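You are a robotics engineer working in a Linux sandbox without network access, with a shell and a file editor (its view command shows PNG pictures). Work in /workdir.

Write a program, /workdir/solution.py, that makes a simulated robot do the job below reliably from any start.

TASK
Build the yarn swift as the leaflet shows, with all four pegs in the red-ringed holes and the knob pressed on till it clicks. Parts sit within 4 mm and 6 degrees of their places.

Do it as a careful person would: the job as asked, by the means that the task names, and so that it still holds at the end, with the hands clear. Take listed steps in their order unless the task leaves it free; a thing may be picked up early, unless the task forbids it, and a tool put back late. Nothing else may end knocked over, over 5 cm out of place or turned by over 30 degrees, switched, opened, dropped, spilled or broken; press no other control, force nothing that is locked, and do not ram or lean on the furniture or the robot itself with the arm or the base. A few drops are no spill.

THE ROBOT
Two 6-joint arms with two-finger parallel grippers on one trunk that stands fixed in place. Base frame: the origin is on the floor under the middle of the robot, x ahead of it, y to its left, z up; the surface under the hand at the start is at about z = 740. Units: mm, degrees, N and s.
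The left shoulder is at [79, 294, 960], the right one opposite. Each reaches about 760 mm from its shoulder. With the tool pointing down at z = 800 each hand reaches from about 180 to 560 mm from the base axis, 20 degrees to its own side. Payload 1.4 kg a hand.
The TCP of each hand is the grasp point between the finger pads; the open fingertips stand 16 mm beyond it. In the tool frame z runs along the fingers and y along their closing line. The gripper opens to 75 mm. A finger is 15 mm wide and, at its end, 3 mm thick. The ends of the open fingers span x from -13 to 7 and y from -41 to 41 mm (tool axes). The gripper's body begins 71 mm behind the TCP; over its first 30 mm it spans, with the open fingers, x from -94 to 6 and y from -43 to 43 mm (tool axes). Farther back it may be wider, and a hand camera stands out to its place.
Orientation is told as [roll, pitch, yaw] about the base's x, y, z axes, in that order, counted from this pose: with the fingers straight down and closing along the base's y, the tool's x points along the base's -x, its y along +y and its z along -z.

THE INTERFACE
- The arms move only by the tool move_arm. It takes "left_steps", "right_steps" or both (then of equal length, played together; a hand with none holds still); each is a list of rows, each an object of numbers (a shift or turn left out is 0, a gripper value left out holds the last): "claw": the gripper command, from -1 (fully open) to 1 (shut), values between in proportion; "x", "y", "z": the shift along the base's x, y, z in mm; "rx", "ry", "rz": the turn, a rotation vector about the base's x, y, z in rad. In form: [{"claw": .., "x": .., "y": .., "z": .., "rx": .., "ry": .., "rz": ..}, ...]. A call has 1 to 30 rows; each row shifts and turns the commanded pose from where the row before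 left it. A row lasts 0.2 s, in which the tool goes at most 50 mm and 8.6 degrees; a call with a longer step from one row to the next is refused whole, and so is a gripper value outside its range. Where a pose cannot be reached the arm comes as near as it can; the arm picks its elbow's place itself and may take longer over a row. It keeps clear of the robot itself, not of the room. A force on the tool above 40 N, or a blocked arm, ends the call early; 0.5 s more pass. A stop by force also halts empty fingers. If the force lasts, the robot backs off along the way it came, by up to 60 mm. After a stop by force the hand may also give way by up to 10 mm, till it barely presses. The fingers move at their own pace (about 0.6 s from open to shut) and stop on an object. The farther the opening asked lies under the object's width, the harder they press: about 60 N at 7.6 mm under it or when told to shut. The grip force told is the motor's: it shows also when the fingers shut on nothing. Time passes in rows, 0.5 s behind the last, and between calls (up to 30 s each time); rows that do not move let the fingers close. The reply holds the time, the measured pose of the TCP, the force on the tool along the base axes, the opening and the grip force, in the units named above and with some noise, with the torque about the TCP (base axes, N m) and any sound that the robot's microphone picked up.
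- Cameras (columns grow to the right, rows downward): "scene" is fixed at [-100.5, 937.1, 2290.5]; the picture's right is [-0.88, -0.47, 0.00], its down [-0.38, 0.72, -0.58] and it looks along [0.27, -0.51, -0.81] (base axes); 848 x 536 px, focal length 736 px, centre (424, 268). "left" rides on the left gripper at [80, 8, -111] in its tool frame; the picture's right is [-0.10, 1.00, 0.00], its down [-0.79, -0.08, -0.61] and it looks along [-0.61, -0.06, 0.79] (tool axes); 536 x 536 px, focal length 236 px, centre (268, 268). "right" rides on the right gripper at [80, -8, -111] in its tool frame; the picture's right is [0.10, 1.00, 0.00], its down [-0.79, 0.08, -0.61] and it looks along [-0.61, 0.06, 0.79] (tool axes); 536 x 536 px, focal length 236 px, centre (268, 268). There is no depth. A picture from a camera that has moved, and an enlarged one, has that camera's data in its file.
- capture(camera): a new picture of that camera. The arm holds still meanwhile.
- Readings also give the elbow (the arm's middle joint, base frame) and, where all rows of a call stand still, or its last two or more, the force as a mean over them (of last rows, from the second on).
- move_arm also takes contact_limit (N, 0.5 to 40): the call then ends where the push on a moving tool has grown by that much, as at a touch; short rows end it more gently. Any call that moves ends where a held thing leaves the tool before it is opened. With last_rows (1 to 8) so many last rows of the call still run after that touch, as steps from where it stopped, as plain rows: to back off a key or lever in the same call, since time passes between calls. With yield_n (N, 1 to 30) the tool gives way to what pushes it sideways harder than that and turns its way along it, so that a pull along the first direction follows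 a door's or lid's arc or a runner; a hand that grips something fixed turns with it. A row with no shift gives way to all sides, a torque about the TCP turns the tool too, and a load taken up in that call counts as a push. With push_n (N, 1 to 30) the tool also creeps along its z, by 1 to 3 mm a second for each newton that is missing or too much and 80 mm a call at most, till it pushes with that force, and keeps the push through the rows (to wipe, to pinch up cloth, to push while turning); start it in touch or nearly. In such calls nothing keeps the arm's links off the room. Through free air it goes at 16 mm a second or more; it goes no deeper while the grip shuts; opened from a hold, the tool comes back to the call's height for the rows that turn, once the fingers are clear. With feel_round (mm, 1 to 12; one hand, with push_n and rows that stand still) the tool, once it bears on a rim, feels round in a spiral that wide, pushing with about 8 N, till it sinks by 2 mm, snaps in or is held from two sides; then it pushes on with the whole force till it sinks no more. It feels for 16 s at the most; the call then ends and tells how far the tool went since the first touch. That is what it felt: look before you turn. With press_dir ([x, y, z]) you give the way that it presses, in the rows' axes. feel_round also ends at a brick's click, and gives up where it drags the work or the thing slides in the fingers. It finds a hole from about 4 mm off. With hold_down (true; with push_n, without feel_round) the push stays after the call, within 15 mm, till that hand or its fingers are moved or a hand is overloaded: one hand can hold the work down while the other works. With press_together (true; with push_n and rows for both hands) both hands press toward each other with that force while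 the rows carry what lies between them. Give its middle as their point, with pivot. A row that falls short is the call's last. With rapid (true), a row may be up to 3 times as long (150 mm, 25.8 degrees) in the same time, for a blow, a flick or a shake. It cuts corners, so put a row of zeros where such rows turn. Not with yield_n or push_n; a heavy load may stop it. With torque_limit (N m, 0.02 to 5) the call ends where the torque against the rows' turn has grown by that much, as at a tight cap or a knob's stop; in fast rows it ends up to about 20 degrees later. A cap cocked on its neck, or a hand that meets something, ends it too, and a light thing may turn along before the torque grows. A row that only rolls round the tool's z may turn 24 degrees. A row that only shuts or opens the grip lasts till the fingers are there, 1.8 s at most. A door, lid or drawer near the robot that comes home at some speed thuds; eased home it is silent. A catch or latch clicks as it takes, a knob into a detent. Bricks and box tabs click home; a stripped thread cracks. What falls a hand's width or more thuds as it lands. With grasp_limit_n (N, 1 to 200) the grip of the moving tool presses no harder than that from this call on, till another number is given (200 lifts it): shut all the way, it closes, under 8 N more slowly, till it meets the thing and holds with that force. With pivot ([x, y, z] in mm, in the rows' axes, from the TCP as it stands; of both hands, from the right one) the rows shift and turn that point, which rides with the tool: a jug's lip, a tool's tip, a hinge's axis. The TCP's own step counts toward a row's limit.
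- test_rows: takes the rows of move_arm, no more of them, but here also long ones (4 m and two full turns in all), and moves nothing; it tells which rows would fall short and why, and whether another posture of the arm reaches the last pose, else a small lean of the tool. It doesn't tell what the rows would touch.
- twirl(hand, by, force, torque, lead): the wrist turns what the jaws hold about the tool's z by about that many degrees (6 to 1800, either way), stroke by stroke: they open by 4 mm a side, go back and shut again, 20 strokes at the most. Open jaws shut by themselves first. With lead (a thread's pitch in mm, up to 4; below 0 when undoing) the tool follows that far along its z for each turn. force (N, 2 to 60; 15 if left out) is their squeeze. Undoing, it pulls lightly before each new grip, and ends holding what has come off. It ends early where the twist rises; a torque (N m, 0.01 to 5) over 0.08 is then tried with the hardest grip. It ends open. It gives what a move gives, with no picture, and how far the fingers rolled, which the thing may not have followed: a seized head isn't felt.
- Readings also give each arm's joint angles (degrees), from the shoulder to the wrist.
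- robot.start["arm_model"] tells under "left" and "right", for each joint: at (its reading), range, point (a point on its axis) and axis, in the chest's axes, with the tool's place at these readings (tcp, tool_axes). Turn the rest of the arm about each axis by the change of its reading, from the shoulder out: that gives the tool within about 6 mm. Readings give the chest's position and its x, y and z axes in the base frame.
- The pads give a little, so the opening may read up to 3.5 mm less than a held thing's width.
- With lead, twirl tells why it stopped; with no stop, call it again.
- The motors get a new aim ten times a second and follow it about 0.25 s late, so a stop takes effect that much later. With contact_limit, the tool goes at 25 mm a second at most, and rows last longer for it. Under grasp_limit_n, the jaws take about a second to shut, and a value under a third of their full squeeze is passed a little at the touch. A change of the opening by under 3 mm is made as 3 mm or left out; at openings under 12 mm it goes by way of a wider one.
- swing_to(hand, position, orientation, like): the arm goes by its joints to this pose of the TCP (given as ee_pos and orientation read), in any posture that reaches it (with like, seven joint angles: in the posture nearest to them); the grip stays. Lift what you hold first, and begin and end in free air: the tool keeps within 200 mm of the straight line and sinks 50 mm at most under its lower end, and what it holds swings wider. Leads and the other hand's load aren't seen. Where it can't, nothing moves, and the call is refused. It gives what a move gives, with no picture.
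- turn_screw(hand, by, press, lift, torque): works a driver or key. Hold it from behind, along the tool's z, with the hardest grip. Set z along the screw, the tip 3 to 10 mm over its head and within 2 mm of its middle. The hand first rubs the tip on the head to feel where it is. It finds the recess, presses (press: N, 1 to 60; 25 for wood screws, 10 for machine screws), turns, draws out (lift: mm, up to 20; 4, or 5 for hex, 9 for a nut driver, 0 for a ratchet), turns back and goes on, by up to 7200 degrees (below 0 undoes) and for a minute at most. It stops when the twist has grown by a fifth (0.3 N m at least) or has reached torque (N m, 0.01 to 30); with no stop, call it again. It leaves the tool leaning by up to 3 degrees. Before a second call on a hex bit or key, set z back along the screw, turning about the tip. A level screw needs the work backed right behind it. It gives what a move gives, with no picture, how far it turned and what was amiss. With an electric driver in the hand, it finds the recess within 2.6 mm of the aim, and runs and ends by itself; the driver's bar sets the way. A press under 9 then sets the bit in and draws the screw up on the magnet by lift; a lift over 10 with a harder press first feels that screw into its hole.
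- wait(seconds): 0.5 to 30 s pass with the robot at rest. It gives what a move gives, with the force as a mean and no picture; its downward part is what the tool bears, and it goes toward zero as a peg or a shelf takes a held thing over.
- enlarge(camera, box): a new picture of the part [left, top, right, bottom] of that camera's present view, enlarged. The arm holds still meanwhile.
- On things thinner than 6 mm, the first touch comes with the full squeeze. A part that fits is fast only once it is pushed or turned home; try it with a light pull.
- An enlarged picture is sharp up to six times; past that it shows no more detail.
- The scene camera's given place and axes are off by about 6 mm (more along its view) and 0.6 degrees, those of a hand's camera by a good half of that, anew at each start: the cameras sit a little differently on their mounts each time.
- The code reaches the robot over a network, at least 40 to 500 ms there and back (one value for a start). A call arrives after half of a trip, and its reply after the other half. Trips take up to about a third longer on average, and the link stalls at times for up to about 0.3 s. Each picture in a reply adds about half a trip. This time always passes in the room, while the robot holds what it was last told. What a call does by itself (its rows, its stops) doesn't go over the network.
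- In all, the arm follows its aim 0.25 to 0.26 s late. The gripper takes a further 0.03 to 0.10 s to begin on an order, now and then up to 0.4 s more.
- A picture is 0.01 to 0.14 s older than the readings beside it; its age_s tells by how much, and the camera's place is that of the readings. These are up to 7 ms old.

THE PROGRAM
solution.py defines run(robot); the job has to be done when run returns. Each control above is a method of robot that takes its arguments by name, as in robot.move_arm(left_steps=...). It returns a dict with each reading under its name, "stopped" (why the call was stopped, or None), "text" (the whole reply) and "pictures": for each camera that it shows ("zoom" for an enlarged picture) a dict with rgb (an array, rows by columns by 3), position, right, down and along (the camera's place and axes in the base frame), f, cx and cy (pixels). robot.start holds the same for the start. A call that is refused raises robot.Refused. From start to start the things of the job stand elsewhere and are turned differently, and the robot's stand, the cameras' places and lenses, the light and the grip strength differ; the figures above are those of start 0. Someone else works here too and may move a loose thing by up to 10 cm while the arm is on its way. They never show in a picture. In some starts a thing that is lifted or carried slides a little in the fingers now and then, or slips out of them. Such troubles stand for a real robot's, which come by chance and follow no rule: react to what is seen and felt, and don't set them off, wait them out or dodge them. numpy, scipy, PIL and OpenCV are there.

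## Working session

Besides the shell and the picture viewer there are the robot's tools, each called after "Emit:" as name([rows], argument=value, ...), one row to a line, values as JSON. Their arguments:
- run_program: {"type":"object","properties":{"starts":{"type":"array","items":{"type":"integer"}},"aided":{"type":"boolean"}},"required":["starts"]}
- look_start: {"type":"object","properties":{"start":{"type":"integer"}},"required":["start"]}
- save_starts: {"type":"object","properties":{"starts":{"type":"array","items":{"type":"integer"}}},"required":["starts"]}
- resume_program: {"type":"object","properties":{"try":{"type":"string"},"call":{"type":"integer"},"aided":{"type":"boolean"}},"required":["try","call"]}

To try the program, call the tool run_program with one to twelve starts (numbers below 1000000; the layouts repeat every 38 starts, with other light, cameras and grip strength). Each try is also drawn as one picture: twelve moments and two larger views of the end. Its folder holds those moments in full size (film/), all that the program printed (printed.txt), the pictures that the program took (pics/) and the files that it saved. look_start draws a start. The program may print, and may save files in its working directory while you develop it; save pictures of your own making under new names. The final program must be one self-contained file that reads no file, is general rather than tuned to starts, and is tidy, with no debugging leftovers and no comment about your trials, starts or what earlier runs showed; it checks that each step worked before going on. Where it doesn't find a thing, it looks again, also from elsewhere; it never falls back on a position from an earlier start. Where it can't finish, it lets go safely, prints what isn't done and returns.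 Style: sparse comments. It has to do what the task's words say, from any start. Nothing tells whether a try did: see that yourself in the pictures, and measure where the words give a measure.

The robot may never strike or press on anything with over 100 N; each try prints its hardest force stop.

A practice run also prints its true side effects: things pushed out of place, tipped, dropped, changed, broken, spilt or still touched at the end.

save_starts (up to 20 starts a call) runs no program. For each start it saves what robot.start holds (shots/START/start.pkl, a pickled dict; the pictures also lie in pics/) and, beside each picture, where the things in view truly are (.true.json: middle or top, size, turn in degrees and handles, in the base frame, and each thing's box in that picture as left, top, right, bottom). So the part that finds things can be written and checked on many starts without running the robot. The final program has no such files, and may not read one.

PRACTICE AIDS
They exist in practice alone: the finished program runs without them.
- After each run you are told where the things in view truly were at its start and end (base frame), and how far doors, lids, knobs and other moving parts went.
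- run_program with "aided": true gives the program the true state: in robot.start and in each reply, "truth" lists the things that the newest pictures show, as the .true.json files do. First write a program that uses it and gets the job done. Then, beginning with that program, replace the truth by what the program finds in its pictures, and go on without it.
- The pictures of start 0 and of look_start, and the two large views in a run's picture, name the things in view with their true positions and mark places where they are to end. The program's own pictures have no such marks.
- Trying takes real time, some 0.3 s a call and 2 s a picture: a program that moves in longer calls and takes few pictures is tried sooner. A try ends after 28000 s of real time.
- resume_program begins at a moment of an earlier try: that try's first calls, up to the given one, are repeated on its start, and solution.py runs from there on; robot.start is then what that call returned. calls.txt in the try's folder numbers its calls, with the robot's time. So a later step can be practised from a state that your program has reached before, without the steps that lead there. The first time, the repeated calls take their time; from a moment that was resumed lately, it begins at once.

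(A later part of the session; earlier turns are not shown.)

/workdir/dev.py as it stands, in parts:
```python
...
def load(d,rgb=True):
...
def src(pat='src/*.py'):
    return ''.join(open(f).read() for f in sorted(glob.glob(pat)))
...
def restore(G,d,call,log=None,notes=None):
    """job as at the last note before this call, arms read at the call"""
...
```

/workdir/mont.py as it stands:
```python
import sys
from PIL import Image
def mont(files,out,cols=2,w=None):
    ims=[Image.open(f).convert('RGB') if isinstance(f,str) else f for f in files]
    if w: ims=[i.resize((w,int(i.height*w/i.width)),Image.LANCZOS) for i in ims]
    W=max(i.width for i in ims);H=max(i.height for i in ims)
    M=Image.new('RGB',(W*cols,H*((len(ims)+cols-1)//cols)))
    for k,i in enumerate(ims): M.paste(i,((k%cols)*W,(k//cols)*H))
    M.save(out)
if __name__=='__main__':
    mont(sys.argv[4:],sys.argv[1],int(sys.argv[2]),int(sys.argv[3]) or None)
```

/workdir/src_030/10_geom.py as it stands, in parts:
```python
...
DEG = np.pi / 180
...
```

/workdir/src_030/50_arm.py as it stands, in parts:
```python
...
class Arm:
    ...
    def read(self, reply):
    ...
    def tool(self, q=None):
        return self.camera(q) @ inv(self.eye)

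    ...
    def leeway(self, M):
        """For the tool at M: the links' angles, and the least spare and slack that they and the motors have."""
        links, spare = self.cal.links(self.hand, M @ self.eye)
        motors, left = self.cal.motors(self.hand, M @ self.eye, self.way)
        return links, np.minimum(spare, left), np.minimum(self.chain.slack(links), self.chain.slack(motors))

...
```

```bash
cd /workdir && cat src/85_job.py src/90_run.py; cat dev_rec.py
```

```text
@contextlib.contextmanager
def told():
    """Prints a trouble and goes on."""
    try:
        yield
    except Failed as trouble:
        print('Trouble:', trouble)


class Builder(Fitter):
    def __init__(self, robot):
        super().__init__(Rig(robot, flat(430, 20, 746)))
        self.site, self.holes, self.clicked = None, {}, False

    def take_stock(self):
        """Looks at everything from above, and from more places if something is missing."""
        views = []
        for places in SURVEYS:
            views += self.look_around(places)
            walls = [placed(box((0, -230, 0), (10, 270, 310)), LEAFLET)]
            walls += [placed(solid, self.things[n]) for n in ARMS if n in self.done for solid in SHAPES[n].solids]
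            missing = self.identify(Survey(views, walls))
            dbg('STOCK', None, missing=str(missing), done=len(self.done))
            if not missing:
                break
        else:
            raise Failed('cannot find the ' + ', the '.join(missing))
        for name in STANDING:
            if fallen(self.things[name]) and not self.holder(name):
                self.examine(name)

    def identify(self, survey):
        """Brings the places of all things up to date; returns those that were not found."""
        if FEET[1] in self.done:
            self.find_swift(survey)
        else:
            self.done.clear()
        loose = [n for n in ('block',) + ARMS + FEET + ('riser', 'ring', 'knob') + STANDING if n not in self.done and not self.holder(n)]
        for name in loose:
            if name in self.things:
                M, spread = self.expected(name)
                found = self.measure(name, survey.views, spread, M, 4)
                dbg('still ' + name, None, found)
                self.things[name] = found.M
                if found.support < .55:
                    del self.things[name]
        for name in loose:
            if name not in self.things:
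                M = self.find_in_block(name, survey.views) if name in STANDING else survey.find(name, self.things)
                if M is None and name in STANDING:
                    M = survey.find_rod(name, self.things)
                if M is not None:
                    self.things[name] = M
        return [name for name in loose if name not in self.things]

    def find_in_block(self, name, views):
        if 'block' not in self.things:
            return None
        places = [levelled(self.things['block'], 0) @ flat(*IN_BLOCK[n]) for n in STANDING if SHAPES[n] is SHAPES[name]]
        for M in sorted(places, key=lambda M: -M[1, 3]):
            if all(norm(M[:2, 3] - self.things[n][:2, 3]) > 20 for n in STANDING if n in self.things):
                found = self.measure(name, views, UPRIGHT, M, 3)
                dbg('in block ' + name, None, found)
                if found.support > .4:
                    return found.M
        return None

    def find_swift(self, survey):
        """Measures what is built, and whether the pegs and the part that was put on last are seated."""
        views, before = survey.views, self.things[FEET[1]]
        found = self.measure(FEET[1], views, LEVEL, levelled(before, 0), 4)
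        others = {n: M for n, M in self.things.items() if n not in self.done}
        for M in survey.candidates('dark', SHAPES[FEET[1]].size, others, 3) if found.support < .55 else ():
            start = flat(*M[:2, 3], 0, yaw_of(before) + wrap(yaw_of(M) - yaw_of(before), 90))
            found = best_fit([found, survey.settled(FEET[1], start, [])])
        dbg('swift', None, found, moved=gap(found.M, before) * [1, 1, 1, 57, 57, 57])
        self.move_along(self.done, levelled(found.M, 0) @ inv(levelled(before, 0)))
        self.things[FEET[0]] = self.measure(FEET[0], views, LEVEL, levelled(self.things[FEET[0]], 0), 3).M
        for name in (n for n in ARMS if n in self.done):
            self.find_arm(name, views)
        for name in [n for n in self.done if n in PEGS] + [n for n in self.remaining()[:1] if not self.holder(n)]:
            if name in self.things and (name not in PEGS or name in self.holes):
                was = self.things[name]
                near = norm(was[:2, 3] - self.seat(name)[0][:2, 3]) < 30
                self.done = [n for n in self.done if n != name]
                if near and self.at_seat(name, views) and (name != 'knob' or self.clicked):
                    self.done.append(name)

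    def find_arm(self, name, views):
        before = self.things[name]
        level = flat(*self.things['spindle'][:2, 3], SEATS[name][0], yaw_of(before))
        best = self.measure(name, views, ARM_PLAY, level, 4)
        for turn in sorted(np.arange(-44, 45, 2), key=abs):
            if best.support > GOOD:
                break
            best = best_fit([best, self.measure(name, views, ARM_PLAY, level @ flat(0, 0, 0, turn), 4)])
        dbg('find arm', None, best, moved=gap(best.M, before) * [1, 1, 1, 57, 57, 57])
        borne = [n for n in self.done if n in PEGS and self.holes[n][0] == name]
        self.move_along([name] + borne + list(ARMS[1:]) * (name == ARMS[0] and ARMS[1] in self.done), best.M @ inv(before))

    def remaining(self):
        return [name for name in STEPS if name not in self.done]

    def make_room(self):
        """Settles where the swift stands, and moves aside what is in the way."""
        site = levelled(self.things[FEET[0]], 0)
        if not self.done and self.site is not None and norm(gap(site, self.site) * [1, 1, 0, 0, 0, 170]) < 20:
            self.done.append(FEET[0])
        site, moves = (site, self.clearing(site)) if self.done else self.choose_site()
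        dbg('SITE', None, at=site[:2, 3], yaw=yaw_of(site), moves=str([n for n, _ in moves]))
        for name, spot in moves:
            self.shift(name, spot)
        self.done, self.site = self.done or [FEET[0]], levelled(self.things[FEET[0]], 0)

    def fit_peg(self, peg):
        """Fills the farthest free red hole, with whichever peg gets there best, if need be by way of another hole."""
        taken, near = [self.holes[n] for n in self.done if n in PEGS], self.things['block'][:2, 3] - [400, 0]
        free = sorted(((a, s) for a in ARMS for s in (1, -1) if (a, s) not in taken), key=lambda h: -norm(self.hole(*h)[:2, 3] - near))
        loose = [peg] if self.holder(peg) else [n for n in PEGS if n not in self.done]
        plans = {n: self.plan(n, self.hole(*free[0])) for n in loose}
        best = min(loose, key=lambda n: (plans[n].cost if plans[n] else 99) - self.things[n][1, 3] / 40)
        self.things[peg], self.things[best] = self.things[best], self.things[peg]
        if not plans[best]:
            k = self.relay(peg, self.hole(*free[0]), [self.hole(*h) for h in free[1:]], self.things)
            dbg('RELAY', None, k=k)
            if k is None:
                raise Failed('no hand can bring a peg to the far hole')
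            self.holes[peg] = free[1 + k]
            self.fit_in(peg)
            self.done.remove(peg)
        self.holes[peg] = free[0]
        self.fit_in(peg)

    def skew(self):
        """By how much the arms are turned from their place over the feet."""
        return np.mean([wrap(yaw_of(self.things[n]) - yaw_of(self.things[FEET[0]]) - SEATS[n][1], 180)
                        for n in ARMS if n in self.done])

    def turn_arms(self, skew):
        for _ in range(4):
            if abs(skew - self.skew()) > 2:
                self.swing(self.skew() + np.clip(skew - self.skew(), -25, 25))

    def swing(self, skew):
        """Takes an arm loosely between the fingers and swings it round the spindle."""
        arm, name, grip = self.plan_swing(skew - self.skew())
        dbg('SWING', None, turn=skew - self.skew(), hand=arm.hand, name=name, x=grip[0, 3])
        self.make_way(arm)
        self.travel(arm, shifted(self.things[name] @ grip, UP * 45), 52)
        arm.rest()
        self.update_arms(name, [arm.look()])
        start = self.things[name] @ grip
        arm.move(shifted(start, UP * 28), start, speed=50)
        self.update_arms(name, [arm.look()])
        arm.settle(self.things[name] @ grip, 2.5, 2)
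        arm.claw(36)
        for _ in range(3):
            self.update_arms(name, [arm.look()])
            turn = skew - self.skew()
            dbg('skew', None, skew=self.skew())
            if abs(turn) < 1.2:
                break
            arm.move(*[self.swung(turn * s)[name] @ grip for s in (.25, .5, .75, 1)], speed=25, free=False)
            self.things = self.swung(turn)
        arm.claw(52)
        arm.move(shifted(arm.tool(), UP * 45), speed=50)

    def fit_part(self, name):
        if name in PEGS:
            self.fit_peg(name)
            return
        if ARMS[0] in self.done and not self.holder(name):
            self.turn_arms(self.skew() + self.uncovering(name))
        self.fit_in(name)

    def build(self):
        """Goes through the leaflet's steps, and takes stock again after any trouble and at the end."""
        troubles = []
        for _ in range(12):
            try:
                self.take_stock()
                if not self.remaining() and abs(self.skew()) < 3:
                    return True
                self.make_room()
                for name in self.remaining():
                    self.fit_part(name)
                self.turn_arms(0)
            except Failed as trouble:
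                print('Trouble:', trouble)
                dbg('TROUBLE', None, e=str(trouble))
                self.back_off(shun=not isinstance(trouble, Lost) or str(trouble) in troubles)
                troubles.append(str(trouble))
        return False

    def back_off(self, shun):
        """Frees the hands from whatever they touch; with shun, later plans avoid the pose in which a hand failed."""
        for arm in self.rig.arms.values():
            name = arm.holds
            if name and arm.opening < EMPTY:
                del self.things[name]
                arm.holds = None
            with told():
                arm.relax()
                if arm.tool()[2, 3] < 190:
                    arm.shunned += [arm.tool()] * shun
                    if not arm.holds:
                        arm.claw(min(arm.opening + 10, 75))
                    arm.move(shifted(arm.tool(), UP * min(70, 205 - arm.tool()[2, 3])), speed=50, free=False)
                arm.rest()
            if arm.holds:
                self.things[name] = arm.held()

    def give_up(self):
        """Sets down what the hands hold, takes them away and tells what is not done."""
        for arm in self.rig.arms.values():
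            with told():
                if arm.holds:
                    self.put_aside(arm, for_good=True)
            with told():
                self.park(arm)
        print('Not done:', ', '.join(self.remaining()) or 'turning the arms to their place over the feet')


def run(robot):
    job = Builder(robot)
    if job.build():
        print('The swift is built.')
    else:
        job.give_up()

import pickle, copy, traceback, time
REC=None
class Recorder:
    def __init__(s, robot):
        global REC; REC=s
        s.robot=robot; s.start=robot.start; s.Refused=robot.Refused; s.log=[]; s.notes=[]; s.job=None; s.lines=[]
        s.log.append(('start',{},s.strip(robot.start)))
    def strip(s,r):
        r=dict(r)
        if len(s.log)>1 and not r.get('pictures'): r.pop('truth',None)
        r['pictures']={c:{k:v for k,v in p.items() if k!='rgb'} for c,p in r.get('pictures',{}).items()}
        return r
    def __getattr__(s,name):
        def f(**k):
            t=time.time();r=getattr(s.robot,name)(**k); s.log.append((name,k,dict(s.strip(r),wall=(t,time.time(),time.process_time()))))
            for p in r.get('pictures',{}).values(): p['call']=len(s.log)-1
            if r['stopped'] or 'heard' in r['text'] or 'out of reach' in r['text']: dbg('!!',None,text=" | ".join(l for l in r["text"].splitlines() if not l.startswith(("left_","right_","time","chest")))[:200])
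            return r
        return f
    def save(s):
        pickle.dump((s.log,s.notes),open('rec.pkl','wb'));open('dbg.txt','w').write('\n'.join(s.lines)+'\n')
def dbg(tag,view=None,found=None,**k):
    if REC is None: return
    def f(v):
        if isinstance(v,list) and v and isinstance(v[0],str): return str(v)
        if isinstance(v,(np.ndarray,list)): return '['+' '.join('%.2f'%x for x in np.ravel(v))+']'
        return '%.2f'%v if isinstance(v,(float,np.floating)) else str(v)
    n=dict(tag=tag,call=len(REC.log)-1,k=k)
    s='%d %s'%(n['call'],tag)
    n['time']=REC.log[-1][2].get('time')
    if view is not None: n['view']=(view.picture.get('call'),view.C.copy(),view.info,view.screens);s+=' v%s%s'%(view.picture.get('call'),'' if view.info is not None else '(noloc)')
    if found is not None:
        n['M']=found.M;s+=' sup %.2f/%d'%(found.support,found.count)
        if found.marks: m=found.marks[-1];n['marks']=(m['view'].picture.get('call'),m['view'].project(apply(found.M,m['X'])).astype('f4'),m['weight'].astype('f2'))
    if REC.job is not None:
        j=REC.job;n['things']=dict(j.things);n['state']=(list(j.done),j.rig.cal.guess.copy(),j.rig.cal.x.copy(),{h:(a.q.copy(),a.aim.copy(),np.r_[a.bias,a.stick],a.eye,a.holds,a.grip) for h,a in j.rig.arms.items()})
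    REC.notes.append(n);REC.lines.append(s+' '+' '.join(a+'='+f(v) for a,v in k.items()))
NAMES={'lower swift foot':'lower foot','upper swift foot':'upper foot','swift spindle':'spindle','swift riser':'riser','bearing ring':'ring','lower swift arm':'lower arm','upper swift arm':'upper arm','swift knob':'knob','peg block':'block'}
def from_truth(job,tr):
    b=[t for t in tr if 'board' in t['name']][0];Bt=flat(*b['centre'][:2],746,b['yaw']+90)
    mid=np.round(apply(inv(job.rig.cal.board()),Bt[:3,3])/50)*[50,50,0];things={};pegs=list(PEGS)
    for t in tr:
        n=pegs.pop(0) if t['name']=='swift peg' else NAMES.get(t['name'])
        if n: things[n]=inv(Bt)@flat(*t['centre'][:2],t['centre'][2]-t['size'][2]/2,t['yaw'])
    return mid,things
```

```bash
cd /workdir && cat lg.sh; grep -n -E "TROUBLE|SITE|STOCK|take " runs/030_start79/dbg.txt | head -24 | cut -c1-170; echo; grep -n -E "TROUBLE|SITE|STOCK|take " runs/030_start78/dbg.txt | head -12 | cut -c1-170; echo;  grep -n -E -B3 "TROUBLE" runs/030_start82/dbg.txt runs/030_start86/dbg.txt | cut -c1-210
```

```text
#!/usr/bin/env python
import sys,re
a=sys.argv
for l in open(f'/workdir/runs/{a[1]}/dbg.txt'):
    c=l.split()[0] if l.strip() else ''
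    if c.isdigit() and int(a[2])<=int(c)<=int(a[3]) and not(len(a)>4 and a[4] and re.search(a[4],l)):
        l=re.sub(r' slid=.*','',l.rstrip());l=re.sub(r'-?0\.00\b','0',l);l=re.sub(r'(?<![0-9])0\.','.',l);print(l[:int(a[5]) if len(a)>5 else 130])
43:19 STOCK missing=[] done=0
44:19 SITE at=[-66.18 -89.42] yaw=55.00 moves=['upper arm', 'lower foot']
45:19 take upper arm hand=right cost=0.92 roll=0
57:38 take lower foot hand=right cost=2.40 roll=0
69:59 take upper foot hand=left cost=4.93 roll=0
258:202 TROUBLE e=the lower foot is not where it was
280:217 STOCK missing=[] done=0
281:217 TROUBLE e=no room for the swift
300:230 STOCK missing=[] done=0
301:230 SITE at=[-65.79 -89.59] yaw=145.00 moves=['lower foot']
306:238 take lower foot hand=right cost=0.49 roll=0
318:258 take upper foot hand=left cost=1.97 roll=0
362:298 take spindle hand=right cost=0.22 roll=0
391:327 take riser hand=left cost=4.93 roll=0
420:359 take ring hand=left cost=4.17 roll=0
447:386 take lower arm hand=left cost=2.36 roll=0
482:421 take upper arm hand=right cost=0.95 roll=0
524:452 take peg 1 hand=right cost=2.74 roll=0
553:478 take peg 2 hand=right cost=0.93 roll=0
577:502 take peg 3 hand=right cost=0.23 roll=0
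603:529 take peg 4 hand=right cost=0.22 roll=0
627:555 take knob hand=left cost=3.19 roll=0
677:607 STOCK missing=[] done=12

40:20 STOCK missing=[] done=0
41:20 SITE at=[20.77 -18.59] yaw=115.00 moves=['knob', 'lower foot']
42:20 take knob hand=left cost=0.05 roll=0
54:37 take lower foot hand=right cost=0.62 roll=0
66:57 take upper foot hand=left cost=3.13 roll=0
73:66 TROUBLE e=the fingers missed the upper foot
100:91 STOCK missing=[] done=0
101:91 SITE at=[21.05 -18.72] yaw=114.96 moves=[]
102:91 take upper foot hand=right cost=4.42 roll=0
138:122 take spindle hand=right cost=0.22 roll=0
167:148 take riser hand=left cost=3.91 roll=0
221:197 take ring hand=left cost=4.77 roll=0

runs/030_start82/dbg.txt-224-207 shut opening=31.60
runs/030_start82/dbg.txt-225-208 gripped v208 sup 0.79/319 moved=[-0.90 -0.15 0.07 -0.06 -0.14 0.15] grip=[32.38 -0.62 18.10]
runs/030_start82/dbg.txt-226-209 !! text=left joints allow a turn about the tool's z of: [190.0, -60.0] | stopped in row 7 (left hand): the held thing left the tool; the commanded pose is now the measured one
runs/030_start82/dbg.txt:227:209 TROUBLE e=the left arm stopped short: stopped in row 7 (left hand): the held thing left the tool; the commanded pose is now the measured one
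--
runs/030_start82/dbg.txt-295-275 shut opening=31.60
runs/030_start82/dbg.txt-296-276 gripped v276 sup 0.85/364 moved=[0.19 0.08 -0.01 0.10 0.10 -0.04] grip=[-46.82 0.10 29.86]
runs/030_start82/dbg.txt-297-277 !! text=right joints allow a turn about the tool's z of: [200.0, -50.0] | stopped in row 6 (right hand): the held thing left the tool; the commanded pose is now the measured one
runs/030_start82/dbg.txt:298:277 TROUBLE e=the right arm stopped short: stopped in row 6 (right hand): the held thing left the tool; the commanded pose is now the measured one
--
runs/030_start86/dbg.txt-230-214 shut opening=31.70
runs/030_start86/dbg.txt-231-215 gripped v215 sup 0.80/525 moved=[-0.74 -0.07 -0.01 -0.00 -0.15 0.18] grip=[34.13 -0.24 11.87]
runs/030_start86/dbg.txt-232-216 !! text=right joints allow a turn about the tool's z of: [210.0, -40.0] | stopped in row 7 (right hand): the held thing left the tool; the commanded pose is now the measured one
runs/030_start86/dbg.txt:233:216 TROUBLE e=the right arm stopped short: stopped in row 7 (right hand): the held thing left the tool; the commanded pose is now the measured one
```

View /workdir/runs/030_start79/film.png

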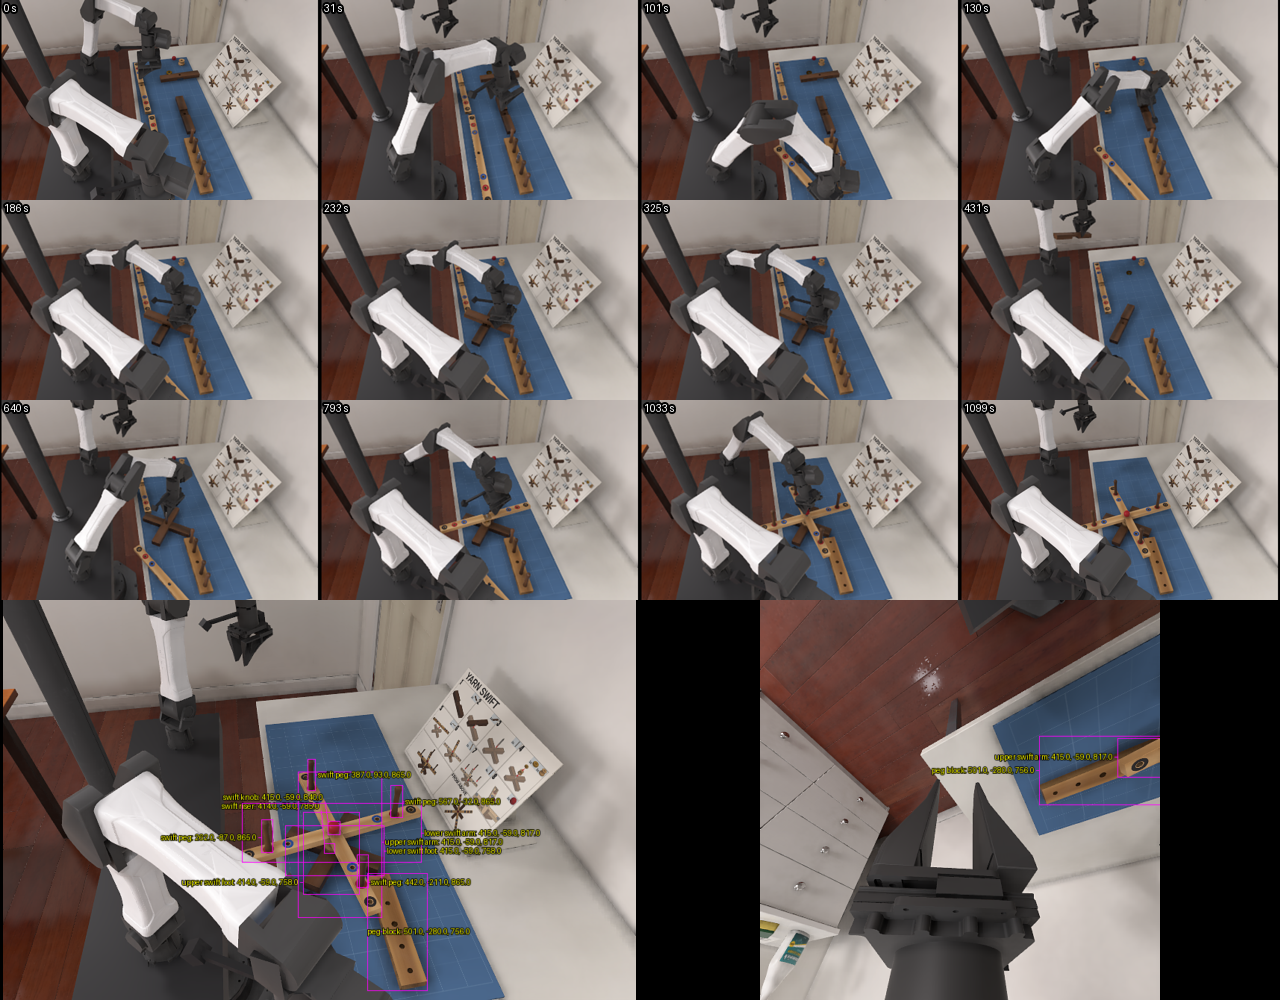

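```bash
cd /workdir && ./lg.sh 030_start79 59 232 'trim|hover|held|rest|survey|still|in block|candidate|aligned' 150 | cut -c1-150 | head -90
```

```text
59 loose lower foot v59 sup .82/565 moved=[-.08 .01 -.13 .06 -.05 .12]
59 take upper foot hand=left cost=4.93 roll=0
64 loose upper foot v64 sup .85/422 moved=[-.09 -.10 -.03 0 0 .02]
64 over err=[-.69 .57 41.96 -.15 .17 .09]
67 loose upper foot v67 sup .85/860 moved=[.05 .05 -.11 .02 0 -.04]
67 at grip miss=[-.21 .33 -.96 .13 -.20 -.17]
68 shut opening=39.60
69 gripped v69 sup .85/367 moved=[.03 .36 -.04 .31 .05 .09] grip=[46.99 .31 .97]
72 TRIAL upper foot
74 stand v74 sup .82/318 moved=[-.13 -.33 -.09 0 0 0]
76 stand v76 sup .81/353 moved=[-.03 .06 -.07 .01 .01 0]
81 stand v81 sup .82/644 moved=[.01 0 -.11 .02 .03 -.01]
89 stand v89 sup .81/655 moved=[0 -.01 -.12 .02 .03 -.01]
93 stand v93 sup .82/635 moved=[0 0 -.12 .03 .04 0]
104 stand v104 sup .81/656 moved=[.01 .03 -.12 .04 .05 .01]
106 stand v106 sup .82/334 moved=[0 .08 -.07 .01 .01 0]
106 DEPTH upper foot rim=24.00 miss=[1.61 -1.01 17.77 .47 3.26 -.57] own=[1.90 .10]
108 stand v108 sup .81/334 moved=[.16 .38 -.07 .02 .01 -.16]
108 DEPTH upper foot rim=24.00 miss=[-.75 .76 13.99 .95 3.79 -.40] own=[-1.05 .18]
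108 lesson lacked=[1.84 0 .15] offset=[.45 0 .10]
109 TRIAL upper foot
111 stand v111 sup .82/328 moved=[.07 .02 -.09 .02 .01 -.02]
113 stand v113 sup .82/322 moved=[-.01 .03 -.08 .03 .03 -.01]
117 stand v117 sup .81/659 moved=[.01 -.01 -.12 .04 .05 0]
122 stand v122 sup .82/641 moved=[.02 0 -.12 .03 .04 0]
124 stand v124 sup .81/334 moved=[.06 .22 -.07 .01 .01 -.04]
124 DEPTH upper foot rim=24.00 miss=[-.70 .88 15.46 1.23 3.85 -.38] own=[-1.08 .31]
126 stand v126 sup .81/334 moved=[0 .02 -.07 .02 .01 .02]
126 DEPTH upper foot rim=24.00 miss=[-1.27 1.36 14.00 1.36 3.96 -.39] own=[-1.82 .37]
126 lesson lacked=[2.61 0 .14] offset=[.90 0 .20]
127 TRIAL upper foot
129 stand v129 sup .82/337 moved=[.05 .02 -.09 .01 0 0]
131 stand v131 sup .81/321 moved=[0 .03 -.08 .03 .04 -.01]
139 stand v139 sup .81/657 moved=[.02 .01 -.12 .03 .06 -.01]
146 stand v146 sup .70/751 moved=[.51 .97 -.11 -.12 .14 -.02]
153 stand v153 sup .82/339 moved=[.51 -.75 -.10 .01 .01 .11]
160 stand v160 sup .81/340 moved=[-.17 -.05 -.09 .01 .01 .83]
167 stand v167 sup .70/676 moved=[.01 .60 -.11 .02 .05 -.14]
174 stand v174 sup .81/320 moved=[-.79 4.00 -.08 .01 -.02 -.17]
174 DEPTH upper foot rim=24.00 miss=[-13.92 9.96 19.74 1.71 4.23 -.18] own=[-17.11 .24]
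176 stand v176 sup .82/324 moved=[.11 .33 -.08 0 -.01 .04]
176 DEPTH upper foot rim=24.00 miss=[-16.18 11.65 16.09 2.25 4.84 -.20] own=[-19.94 .35]
176 lesson lacked=[21.62 0 -.05] offset=[1.00 0 .16]
177 TRIAL upper foot
179 stand v179 sup .83/295 moved=[-.03 -.04 -.07 .02 0 -.01]
181 stand v181 sup .81/337 moved=[.03 .03 -.08 .02 .03 -.03]
187 stand v187 sup .81/651 moved=[0 -.01 -.12 .02 .03 .01]
196 stand v196 sup .81/655 moved=[.15 -.11 -.16 0 0 -.01]
202 stand v202 sup .46/659 moved=[.06 -.10 -.11 .01 0 -.01]
202 TROUBLE e=the lower foot is not where it was
217 STOCK missing=[] done=0
217 TROUBLE e=no room for the swift
230 STOCK missing=[] done=0
230 SITE at=[-65.79 -89.59] yaw=145.00 moves=['lower foot']
```

```bash
cd /workdir && ./lg.sh 030_start79 127 202 'stand|rest' 150 | cut -c1-140 | head -70
```

```text
127 TRIAL upper foot
129 held upper foot v129 sup .82/365 moved=[.02 -.01 .02 -.01 -.01 .01]
131 held upper foot v131 sup .82/363 moved=[-.01 .03 .02 -.01 .03 -.04]
131 hover error=[-.13 .14 .34] height=7.65 tilt=.18
131 trim error=[-.13 .14 .34] height=7.65 change=[.06 .16 .30] trail=[.59 .84 .65]
132 trim error=[1.08 -1.46 .20] height=4.44 change=[-.38 0 .21] trail=[.59 .82 .81]
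133 trim error=[-1.88 1.60 .15] height=6.80 change=[.54 .02 .14] trail=[.69 .82 .87]
134 trim error=[-5.11 4.64 .17] height=6.69 change=[1.52 .02 .15] trail=[.84 .82 .87]
135 trim error=[-2.13 1.97 .17] height=7.02 change=[.64 .06 .15] trail=[.99 .82 .87]
136 trim error=[.79 -1.32 .11] height=7.52 change=[-.32 -.06 .14] trail=[.94 .77 .87]
137 trim error=[-1.43 .02 .06] height=7.02 change=[.23 -.26 .14] trail=[1.01 .69 .87]
139 held upper foot v139 sup .83/360 moved=[-.04 .04 4.30 -.02 -4.16 .04]
139 hover error=[-4.06 3.62 .10] height=2.23 tilt=5.50
140 hover error=[13.14 -11.37 .20] height=-4.59 tilt=.06
141 hover error=[15.99 -13.92 .18] height=2.11 tilt=1.00
142 hover error=[15.82 -13.73 .15] height=-8.62 tilt=.91
143 hover error=[15.85 -13.93 .17] height=-6.55 tilt=.91
144 trim error=[17.15 -15.05 .17] height=7.93 change=[-4.76 .38 .16] trail=[1.16 .68 .87]
145 trim error=[-.18 1.27 .23] height=.29 change=[.23 .33 .14] trail=[1.31 .71 .87]
146 held upper foot v146 sup .81/361 moved=[.01 .01 -.10 .05 .02 .02]
146 hover error=[1.36 2.49 .25] height=.18 tilt=4.16
147 hover error=[10.51 -6.46 .20] height=-.97 tilt=.97
148 hover error=[14.00 -10.14 .14] height=-.29 tilt=.16
149 hover error=[19.26 -16.17 .02] height=2.08 tilt=1.86
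150 hover error=[19.17 -16.11 -.01] height=1.85 tilt=1.90
151 trim error=[18.63 -15.86 -.01] height=1.68 change=[-5.07 .42 -.02] trail=[1.31 .71 .87]
152 trim error=[2.46 -.81 .06] height=-.45 change=[-.49 .35 -.02] trail=[1.25 .73 .87]
153 held upper foot v153 sup .83/361 moved=[.01 -.02 .01 -.03 .02 -.01]
153 hover error=[2.85 -1.65 .14] height=.18 tilt=3.13
154 hover error=[13.11 -11.61 .12] height=-9.83 tilt=.03
155 hover error=[18.80 -17.07 .14] height=-4.51 tilt=1.74
156 hover error=[15.48 -13.80 .07] height=-7.12 tilt=.67
157 hover error=[15.16 -13.52 .08] height=-2.85 tilt=.54
158 trim error=[17.93 -16.11 .07] height=2.03 change=[-5.01 .26 .10] trail=[1.25 .73 .87]
159 trim error=[1.98 -.82 .14] height=-1.13 change=[-.41 .28 .08] trail=[1.12 .78 .87]
160 held upper foot v160 sup .82/361 moved=[-.01 0 .01 -.01 0 .01]
160 hover error=[1.34 -1.30 .93] height=-1.11 tilt=3.33
161 hover error=[13.52 -11.89 .15] height=-9.34 tilt=.12
162 hover error=[16.38 -14.73 .11] height=5.36 tilt=1.33
163 hover error=[16.03 -14.57 .12] height=-8.79 tilt=.78
164 hover error=[17.30 -15.56 .09] height=-5.06 tilt=1.19
165 trim error=[16.54 -14.83 .14] height=1.73 change=[-4.62 .26 .15] trail=[1.12 .78 .87]
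166 trim error=[-.47 .80 .14] height=.16 change=[.20 .13 .10] trail=[1.09 .78 .87]
167 held upper foot v167 sup .83/361 moved=[-.01 .01 .02 -.02 0 -.01]
167 hover error=[-.31 1.66 0] height=-.09 tilt=3.94
168 hover error=[13.36 -11.81 -.05] height=-9.59 tilt=.37
169 hover error=[15.80 -14.11 -.07] height=-7.56 tilt=1.03
170 hover error=[18.73 -16.89 -.08] height=-5.94 tilt=1.67
171 hover error=[14.86 -13.11 -.06] height=2.76 tilt=.83
172 trim error=[18.01 -16.26 -.10] height=-8.37 change=[-5.00 .16 -.06] trail=[1.09 .78 .87]
174 held upper foot v174 sup .84/362 moved=[-.06 -.05 -.05 .01 -.04 .05]
174 DEPTH upper foot rim=24.00 miss=[-13.92 9.96 19.74 1.71 4.23 -.18] own=[-17.11 .24]
176 held upper foot v176 sup .84/362 moved=[.01 0 -.02 .02 .02 -.01]
176 DEPTH upper foot rim=24.00 miss=[-16.18 11.65 16.09 2.25 4.84 -.20] own=[-19.94 .35]
176 lesson lacked=[21.62 0 -.05] offset=[1.00 0 .16]
177 TRIAL upper foot
179 held upper foot v179 sup .82/362 moved=[.03 .01 .02 -.02 .01 -.01]
181 held upper foot v181 sup .83/361 moved=[.03 .03 0 0 0 -.02]
181 hover error=[-1.88 1.19 .27] height=2.31 tilt=3.53
182 hover error=[9.93 -10.47 .26] height=.68 tilt=.07
183 hover error=[12.05 -12.67 .24] height=1.09 tilt=.91
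184 hover error=[13.88 -14.43 .21] height=.62 tilt=1.37
185 hover error=[12.07 -12.85 .22] height=1.56 tilt=.82
186 trim error=[12.48 -13.14 .23] height=.05 change=[-3.76 -.21 .33] trail=[1.09 .78 .87]
187 held upper foot v187 sup .83/362 moved=[-.04 -.03 -.01 -.01 -.02 .03]
187 hover error=[13.01 -13.36 .25] height=2.20 tilt=.91
188 hover error=[13.16 -13.74 .19] height=2.13 tilt=1.11
189 hover error=[12.62 -13.43 .21] height=1.70 tilt=1.12
190 hover error=[12.13 -12.67 .23] height=1.62 tilt=.77
191 hover error=[12.87 -13.42 .21] height=1.62 tilt=1.05
```

```bash
cd /workdir && ./lg.sh 030_start79 196 240 'survey|in block|trim|hover|still peg|still sp' 150 | cut -c1-140 | head -50; cat dev.py | head -50
```

```text
196 held upper foot v196 sup .83/361 moved=[0 .02 -.01 -.01 .02 -.01]
196 stand v196 sup .81/655 moved=[.15 -.11 -.16 0 0 -.01]
202 held upper foot v202 sup .83/364 moved=[.26 0 -3.86 .04 4.05 .02]
202 stand v202 sup .46/659 moved=[.06 -.10 -.11 .01 0 -.01]
202 TROUBLE e=the lower foot is not where it was
205 rest moved=[.05 .11 .26 .36 0 .04] bias=[-.04 .06 .50 0 .05 -.02] stick=[.45 2.02 .58 .97 .67 .65]
207 rest moved=[.05 0 -.01 -.01 .01 .04] bias=[-.01 -.04 -.05 .01 -.01 -.03] stick=[.34 1.35 1.06 .91 .64 .64]
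217 still block sup .83/593
217 still lower arm sup .72/355
217 still upper arm sup .79/1213
217 still lower foot sup .37/420
217 still riser sup .67/63
217 still ring sup .85/33
217 still knob sup .70/22
217 candidate lower foot at=[-80.94 -71.93 -.01] yaw=58.64 sup=.80 score=.80
217 candidate lower foot at=[-153.36 -192.49 -.02] yaw=59.35 sup=.50 score=.50
217 candidate lower foot at=[-22.05 23.97 -.01] yaw=58.42 sup=.41 score=.41
217 STOCK missing=[] done=0
217 TROUBLE e=no room for the swift
219 rest moved=[-.02 0 0 0 .01 -.01] bias=[.01 .05 .23 -.10 .02 0] stick=[.43 2.01 .57 .90 .67 .64]
221 rest moved=[.05 .03 -.02 .07 -.01 -.02] bias=[.02 -.06 -.09 -.05 .04 .05] stick=[.36 1.26 .84 .87 .65 .61]
230 still block sup .83/595
230 still lower arm sup .74/594
230 still upper arm sup .80/1204
230 still lower foot sup .81/445
230 still riser sup .65/63
230 still ring sup .81/34
230 still knob sup .69/22
230 STOCK missing=[] done=0
230 SITE at=[-65.79 -89.59] yaw=145.00 moves=['lower foot']
232 rest moved=[-.12 -.07 -.02 0 .01 -.19] bias=[-.02 -.11 .06 .02 -.02 -.04] stick=[.42 1.92 .55 .86 .70 .67]
233 held upper foot v233 sup .83/362 moved=[-.02 .05 .13 -.05 -.14 -.02]
234 lowered miss=[-4.33 1.33 -.17 -.08 .91 .32]
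238 loose upper foot v238 sup .84/395 moved=[-.08 -.32 .01 .01 0 -.05]
238 take lower foot hand=right cost=.49 roll=0
import glob,pickle,os,re,json,time,sys
import numpy as np, cv2
from PIL import Image
from mont import mont
np.set_printoptions(precision=2,suppress=True,linewidth=170)
def load(d,rgb=True):
    log,notes=pickle.load(open(d+'/rec.pkl','rb'))
    files=sorted(glob.glob(d+'/pics/*.png'),key=lambda f:int(os.path.basename(f).split('_')[0]))
    files=[f for f in files if not os.path.basename(f).startswith('000_')]
    k=0
    for i,(n,a,r) in enumerate(log):
        for c,p in r.get('pictures',{}).items():
            if i==0: p['file']=f'{d}/pics/000_{c}.png'
            else: p['file']=files[k];k+=1
    return log,notes
def pic(log,i,c=None):
    ps=log[i][2]['pictures'];p=dict(ps[c] if c else list(ps.values())[0])
    p['rgb']=np.array(Image.open(p['file']).convert('RGB'));return p
def src(pat='src/*.py'):
    return ''.join(open(f).read() for f in sorted(glob.glob(pat)))
def draw(f,k=0,s=2,pad=30,size=None):
    m=f.marks[k];v=m['view'];uv=v.project(m['X']@f.M[:3,:3].T+f.M[:3,3])
    lo=np.maximum(uv.min(0)-pad,0).astype(int);hi=np.minimum(uv.max(0)+pad,v.size).astype(int)
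    if size: s=size/(hi-lo).max()
    im=cv2.resize(v.rgb[lo[1]:hi[1],lo[0]:hi[0]],None,fx=s,fy=s,interpolation=cv2.INTER_CUBIC)
    for p,w in zip((uv-lo)*s-.5,m['weight']): cv2.circle(im,tuple(int(x) for x in p*16),16,(0,255,0) if w>.5 else (255,0,255),-1,cv2.LINE_AA,4)
    return Image.fromarray(im)
def show(log,notes,calls,out='pics/a.png',cols=3,size=500,tag=None,crop=False):
    ims=[]
    for c in calls:
        im=pic(log,c)['rgb'];s=size/im.shape[1];lo=np.zeros(2)
        ms=[n['marks'] for n in notes if 'marks' in n and n['marks'][0]==c and (tag is None or tag in n['tag'])]
        if crop and ms:
            uv=ms[0][1];mid=(uv.min(0)+uv.max(0))/2;h=np.ptp(uv,axis=0).max()/2+15;lo=np.maximum(mid-h,0).astype(int);im=im[lo[1]:lo[1]+int(2*h),lo[0]:lo[0]+int(2*h)];s=size/max(im.shape[:2])
        im=cv2.resize(im,None,fx=s,fy=s,interpolation=cv2.INTER_CUBIC)
        for _,uv,w in ms:
            for p,k in zip((uv-lo)*s-.5,w): cv2.circle(im,tuple(int(x) for x in p*16),14,(0,255,0) if k>.5 else (255,0,255),-1,cv2.LINE_AA,4)
        cv2.putText(im,str(c),(4,18),0,.6,(255,255,0),2);ims.append(Image.fromarray(im))
    mont(ims,out,cols)
def restore(G,d,call,log=None,notes=None):
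    """job as at the last note before this call, arms read at the call"""
    if log is None: log,notes=load('runs/'+d)
    class R: pass
    r=R();r.start=log[0][2];j=G['Builder'](r);n=[n for n in notes if n['call']<call and 'state' in n][-1]
    j.things=dict(n['things']);j.done,j.rig.cal.guess,j.rig.cal.x,arms=n['state']
    for h,a in j.rig.arms.items():
        a.q,a.aim,e,a.eye,a.holds,a.grip=arms[h][:6];a.bias,a.stick=e[:6],e[6:]
        for i in range(max(n['call']-8,0),call+1):
            if h+'_ee_pos' in log[i][2]: a.read(log[i][2])
    return j
```

```bash
cd /workdir && cat > t90.py <<'E'
import dev,numpy as np
G={};exec(dev.src('src/[0-8]*.py')+open('dev_rec.py').read(),G);globals().update({k:v for k,v in G.items() if k[0]!='_'})
log,notes=dev.load('runs/030_start79')
for c in (72,104,131,139,140,141,142,143,144,145):
    j=dev.restore(G,'030_start79',c,log,notes);a=j.rig.arms['left']
    l,sp,sl=a.leeway(a.tool())
    print(c,(a.q/DEG).round(1),(l/DEG).round(1),'bend %.1f spare %.1f slack %.1f'%((l[2]-a.chain.straight)/DEG,sp,sl),'aim-q',((a.aim-a.q)/DEG).round(1))
print(a.chain.straight/DEG,a.chain.low/DEG,a.chain.high/DEG)
E
python t90.py; ./lg.sh 030_start79 72 108 'stand|rest|held' 150 | cut -c1-140 | head -40
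```

```text
72 [45.8 56.  60.7 38.5 93.9 13. ] [44.9 58.4 56.8 42.1 92.7  9.4] bend 43.1 spare 23.1 slack 20.1 aim-q [-44.8   5.7   3.8  -8.6  -1.4  -7.1]
104 [44.5 69.9 35.6 55.4 90.5 12.4] [43.7 73.5 29.7 60.  89.5  8.8] bend 16.0 spare -1.9 slack -7.0 aim-q [-0.  -0.8 -0.2  0.1 -0.   0. ]
131 [44.5 70.4 34.2 56.3 90.6 11.9] [43.9 73.3 29.7 60.2 89.6  8.3] bend 16.0 spare -2.8 slack -7.0 aim-q [ 0.2 -1.1  0.9  0.8  0.   0.4]
139 [44.5 70.1 35.  55.3 90.9 12.1] [43.7 73.4 29.7 59.7 89.9  8.5] bend 16.0 spare -2.5 slack -7.0 aim-q [ 0.  -0.2 -0.9  0.7  0.3  0. ]
140 [44.4 72.9 31.5 62.3 89.9 12. ] [43.7 74.5 29.7 64.8 89.   8.4] bend 16.0 spare -4.4 slack -7.0 aim-q [ 0.2 -3.1  2.7 -6.5  1.1  0.2]
141 [44.5 72.4 31.  63.4 89.8 12. ] [43.7 73.8 29.7 65.7 88.9  8.4] bend 16.0 spare -4.8 slack -7.0 aim-q [-0.5  1.9 -0.8  0.6 -0.5  0.2]
142 [44.5 73.7 31.1 63.3 89.8 12. ] [43.7 75.1 29.7 65.6 88.9  8.4] bend 16.0 spare -4.6 slack -7.0 aim-q [-0.1 -1.  -1.   1.2  0.1  0. ]
143 [44.5 73.3 31.4 63.2 89.8 12. ] [43.7 74.8 29.7 65.6 88.9  8.4] bend 16.0 spare -4.5 slack -7.0 aim-q [-0.1  1.   0.4 -0.7  0.   0. ]
144 [44.5 71.  32.5 62.9 89.8 12. ] [43.7 73.  29.7 65.8 88.8  8.4] bend 16.0 spare -4.0 slack -7.0 aim-q [-0.  -0.5 -1.6  0.7  0.   0.1]
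145 [44.5 71.  33.7 57.1 90.1 12. ] [43.6 73.7 29.7 60.7 88.9  8.4] bend 16.0 spare -3.2 slack -7.0 aim-q [ 0.  -1.2 -2.6  6.4 -0.2  0. ]
13.749990191138 [-148.  -88.    2.  -88.    2. -118.] [173. 118. 175.  88. 178. 118.]
72 TRIAL upper foot
76 hover error=[.81 2.43 .23] height=1.60 tilt=3.12
77 hover error=[-.39 .47 -.07] height=6.23 tilt=.25
77 trim error=[-.39 .47 -.07] height=6.23 change=[.13 -.01 -.07] trail=[.84 .67 .65]
78 trim error=[-1.35 1.40 -.08] height=2.55 change=[.42 -.02 -.08] trail=[1.22 .67 .65]
79 trim error=[-1.56 1.45 -.10] height=3.96 change=[.45 -.06 -.10] trail=[1.28 .67 .65]
80 trim error=[.06 .08 -.07] height=4.20 change=[0 -.01 -.07] trail=[1.31 .71 .65]
81 hover error=[.38 .33 .06] height=5.56 tilt=.24
81 trim error=[.38 .33 .06] height=5.56 change=[0 .17 .01] trail=[1.31 .71 .65]
82 trim error=[.15 .49 .03] height=5.92 change=[.05 .15 -.01] trail=[1.31 .71 .65]
83 trim error=[-.04 .94 .08] height=7.18 change=[.15 .22 .01] trail=[1.31 .78 .65]
84 trim error=[.26 -.83 -.04] height=6.34 change=[-.17 -.14 0] trail=[1.32 .73 .65]
85 trim error=[2.08 -1.03 .09] height=6.37 change=[-.47 .24 .02] trail=[1.18 .84 .65]
86 trim error=[-.10 1.00 .07] height=7.78 change=[.17 .22 0] trail=[1.15 .89 .65]
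87 trim error=[1.05 -.66 .13] height=6.63 change=[-.25 .13 .10] trail=[1.15 .92 .65]
89 hover error=[.10 -1.37 -.10] height=1.24 tilt=.32
90 hover error=[-1.72 .54 -.08] height=4.53 tilt=.63
90 trim error=[-1.72 .54 -.08] height=4.53 change=[.34 -.27 -.01] trail=[1.30 .90 .65]
91 trim error=[-2.94 1.83 -.04] height=5.49 change=[.73 -.23 .02] trail=[1.45 .83 .65]
92 trim error=[.22 -.04 .01] height=11.09 change=[-.04 .04 0] trail=[1.30 .88 .65]
93 hover error=[.29 .07 .02] height=12.04 tilt=.19
94 hover error=[1.12 -.91 .07] height=-3.68 tilt=.33
95 hover error=[2.01 -1.54 .07] height=1.11 tilt=.55
96 hover error=[-1.01 1.25 .01] height=7.93 tilt=.56
96 trim error=[-1.01 1.25 .01] height=7.93 change=[.35 .06 -.02] trail=[1.30 .88 .65]
97 trim error=[3.59 -3.70 -.05] height=4.66 change=[-1.11 -.07 -.01] trail=[1.15 .86 .65]
98 trim error=[3.09 -3.13 .01] height=6.26 change=[-.95 -.02 .04] trail=[1.00 .84 .65]
99 trim error=[.55 -.32 .02] height=5.33 change=[-.13 .05 .01] trail=[.98 .84 .65]
100 trim error=[.96 -.66 .03] height=4.24 change=[-.25 .07 .01] trail=[.95 .84 .65]
101 trim error=[2.36 -2.27 -.03] height=5.09 change=[-.71 -.02 -.02] trail=[.79 .85 .65]
102 trim error=[1.06 -.83 .01] height=5.48 change=[-.29 .05 0] trail=[.64 .85 .65]
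104 hover error=[-.56 .48 0] height=4.87 tilt=.41
104 aligned parts=[.74 .04 0]
106 DEPTH upper foot rim=24.00 miss=[1.61 -1.01 17.77 .47 3.26 -.57] own=[1.90 .10]
108 DEPTH upper foot rim=24.00 miss=[-.75 .76 13.99 .95 3.79 -.40] own=[-1.05 .18]
108 lesson lacked=[1.84 0 .15] offset=[.45 0 .10]
```

```bash
cd /workdir && cat > t91.py <<'E'
import pickle,glob,numpy as np,collections
rows=[]
for d in sorted(glob.glob('runs/02[1-4]_*')+glob.glob('runs/030_*')):
    try: log,notes=pickle.load(open(d+'/rec.pkl','rb'))
    except Exception: continue
    tr=[i for i,n in enumerate(notes) if n['tag'].startswith('TRIAL')]
    for a,b in zip(tr,tr[1:]+[len(notes)]):
        name=notes[a]['tag'][6:];seg=notes[a:b]
        dp=[n for n in seg if n['tag'].startswith('DEPTH')]
        if not dp: continue
        ok=any(n['tag']=='built '+name for n in seg)
        h=[h for h,s in dp[0]['state'][3].items() if s[4]==name][0]
        q=dp[0]['state'][3][h][0]
        rows.append((name if 'peg' not in name else 'peg',np.degrees(q[2])-13.75,ok,dp[0]['call']-notes[a]['call'],d))
for name in ('upper foot','spindle','riser','ring','lower arm','upper arm','peg','knob'):
    s=name+': '
    for lo,hi in ((0,30),(30,40),(40,50),(50,65),(65,200)):
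        r=[x for x in rows if x[0]==name and lo<=x[1]<hi]
        s+=' %d-%d: %d/%d (%.0f)'%(lo,hi,sum(x[2] for x in r),len(r),np.mean([x[3] for x in r] or [0]))
    print(s)
print([(x[4][5:],round(x[1])) for x in rows if x[1]<34])
E
python t91.py
```

```text
upper foot:  0-30: 0/3 (32) 30-40: 1/1 (15) 40-50: 5/7 (15) 50-65: 8/16 (17) 65-200: 30/45 (14)
spindle:  0-30: 0/0 (0) 30-40: 0/0 (0) 40-50: 9/9 (10) 50-65: 26/28 (10) 65-200: 9/9 (12)
riser:  0-30: 0/0 (0) 30-40: 3/3 (25) 40-50: 5/5 (15) 50-65: 19/19 (16) 65-200: 17/17 (13)
ring:  0-30: 0/0 (0) 30-40: 2/2 (16) 40-50: 7/7 (15) 50-65: 11/11 (13) 65-200: 22/22 (12)
lower arm:  0-30: 1/1 (11) 30-40: 0/1 (17) 40-50: 8/8 (17) 50-65: 27/27 (15) 65-200: 5/5 (13)
upper arm:  0-30: 0/0 (0) 30-40: 1/1 (14) 40-50: 12/15 (15) 50-65: 25/31 (14) 65-200: 3/3 (13)
peg:  0-30: 0/0 (0) 30-40: 1/1 (15) 40-50: 23/23 (11) 50-65: 64/64 (10) 65-200: 78/79 (9)
knob:  0-30: 0/0 (0) 30-40: 0/0 (0) 40-50: 5/5 (13) 50-65: 18/18 (11) 65-200: 18/18 (9)
[('023_start40', 34), ('023_start41', 30), ('024_start60', 34), ('030_start79', 22), ('030_start79', 20), ('030_start79', 17)]
```

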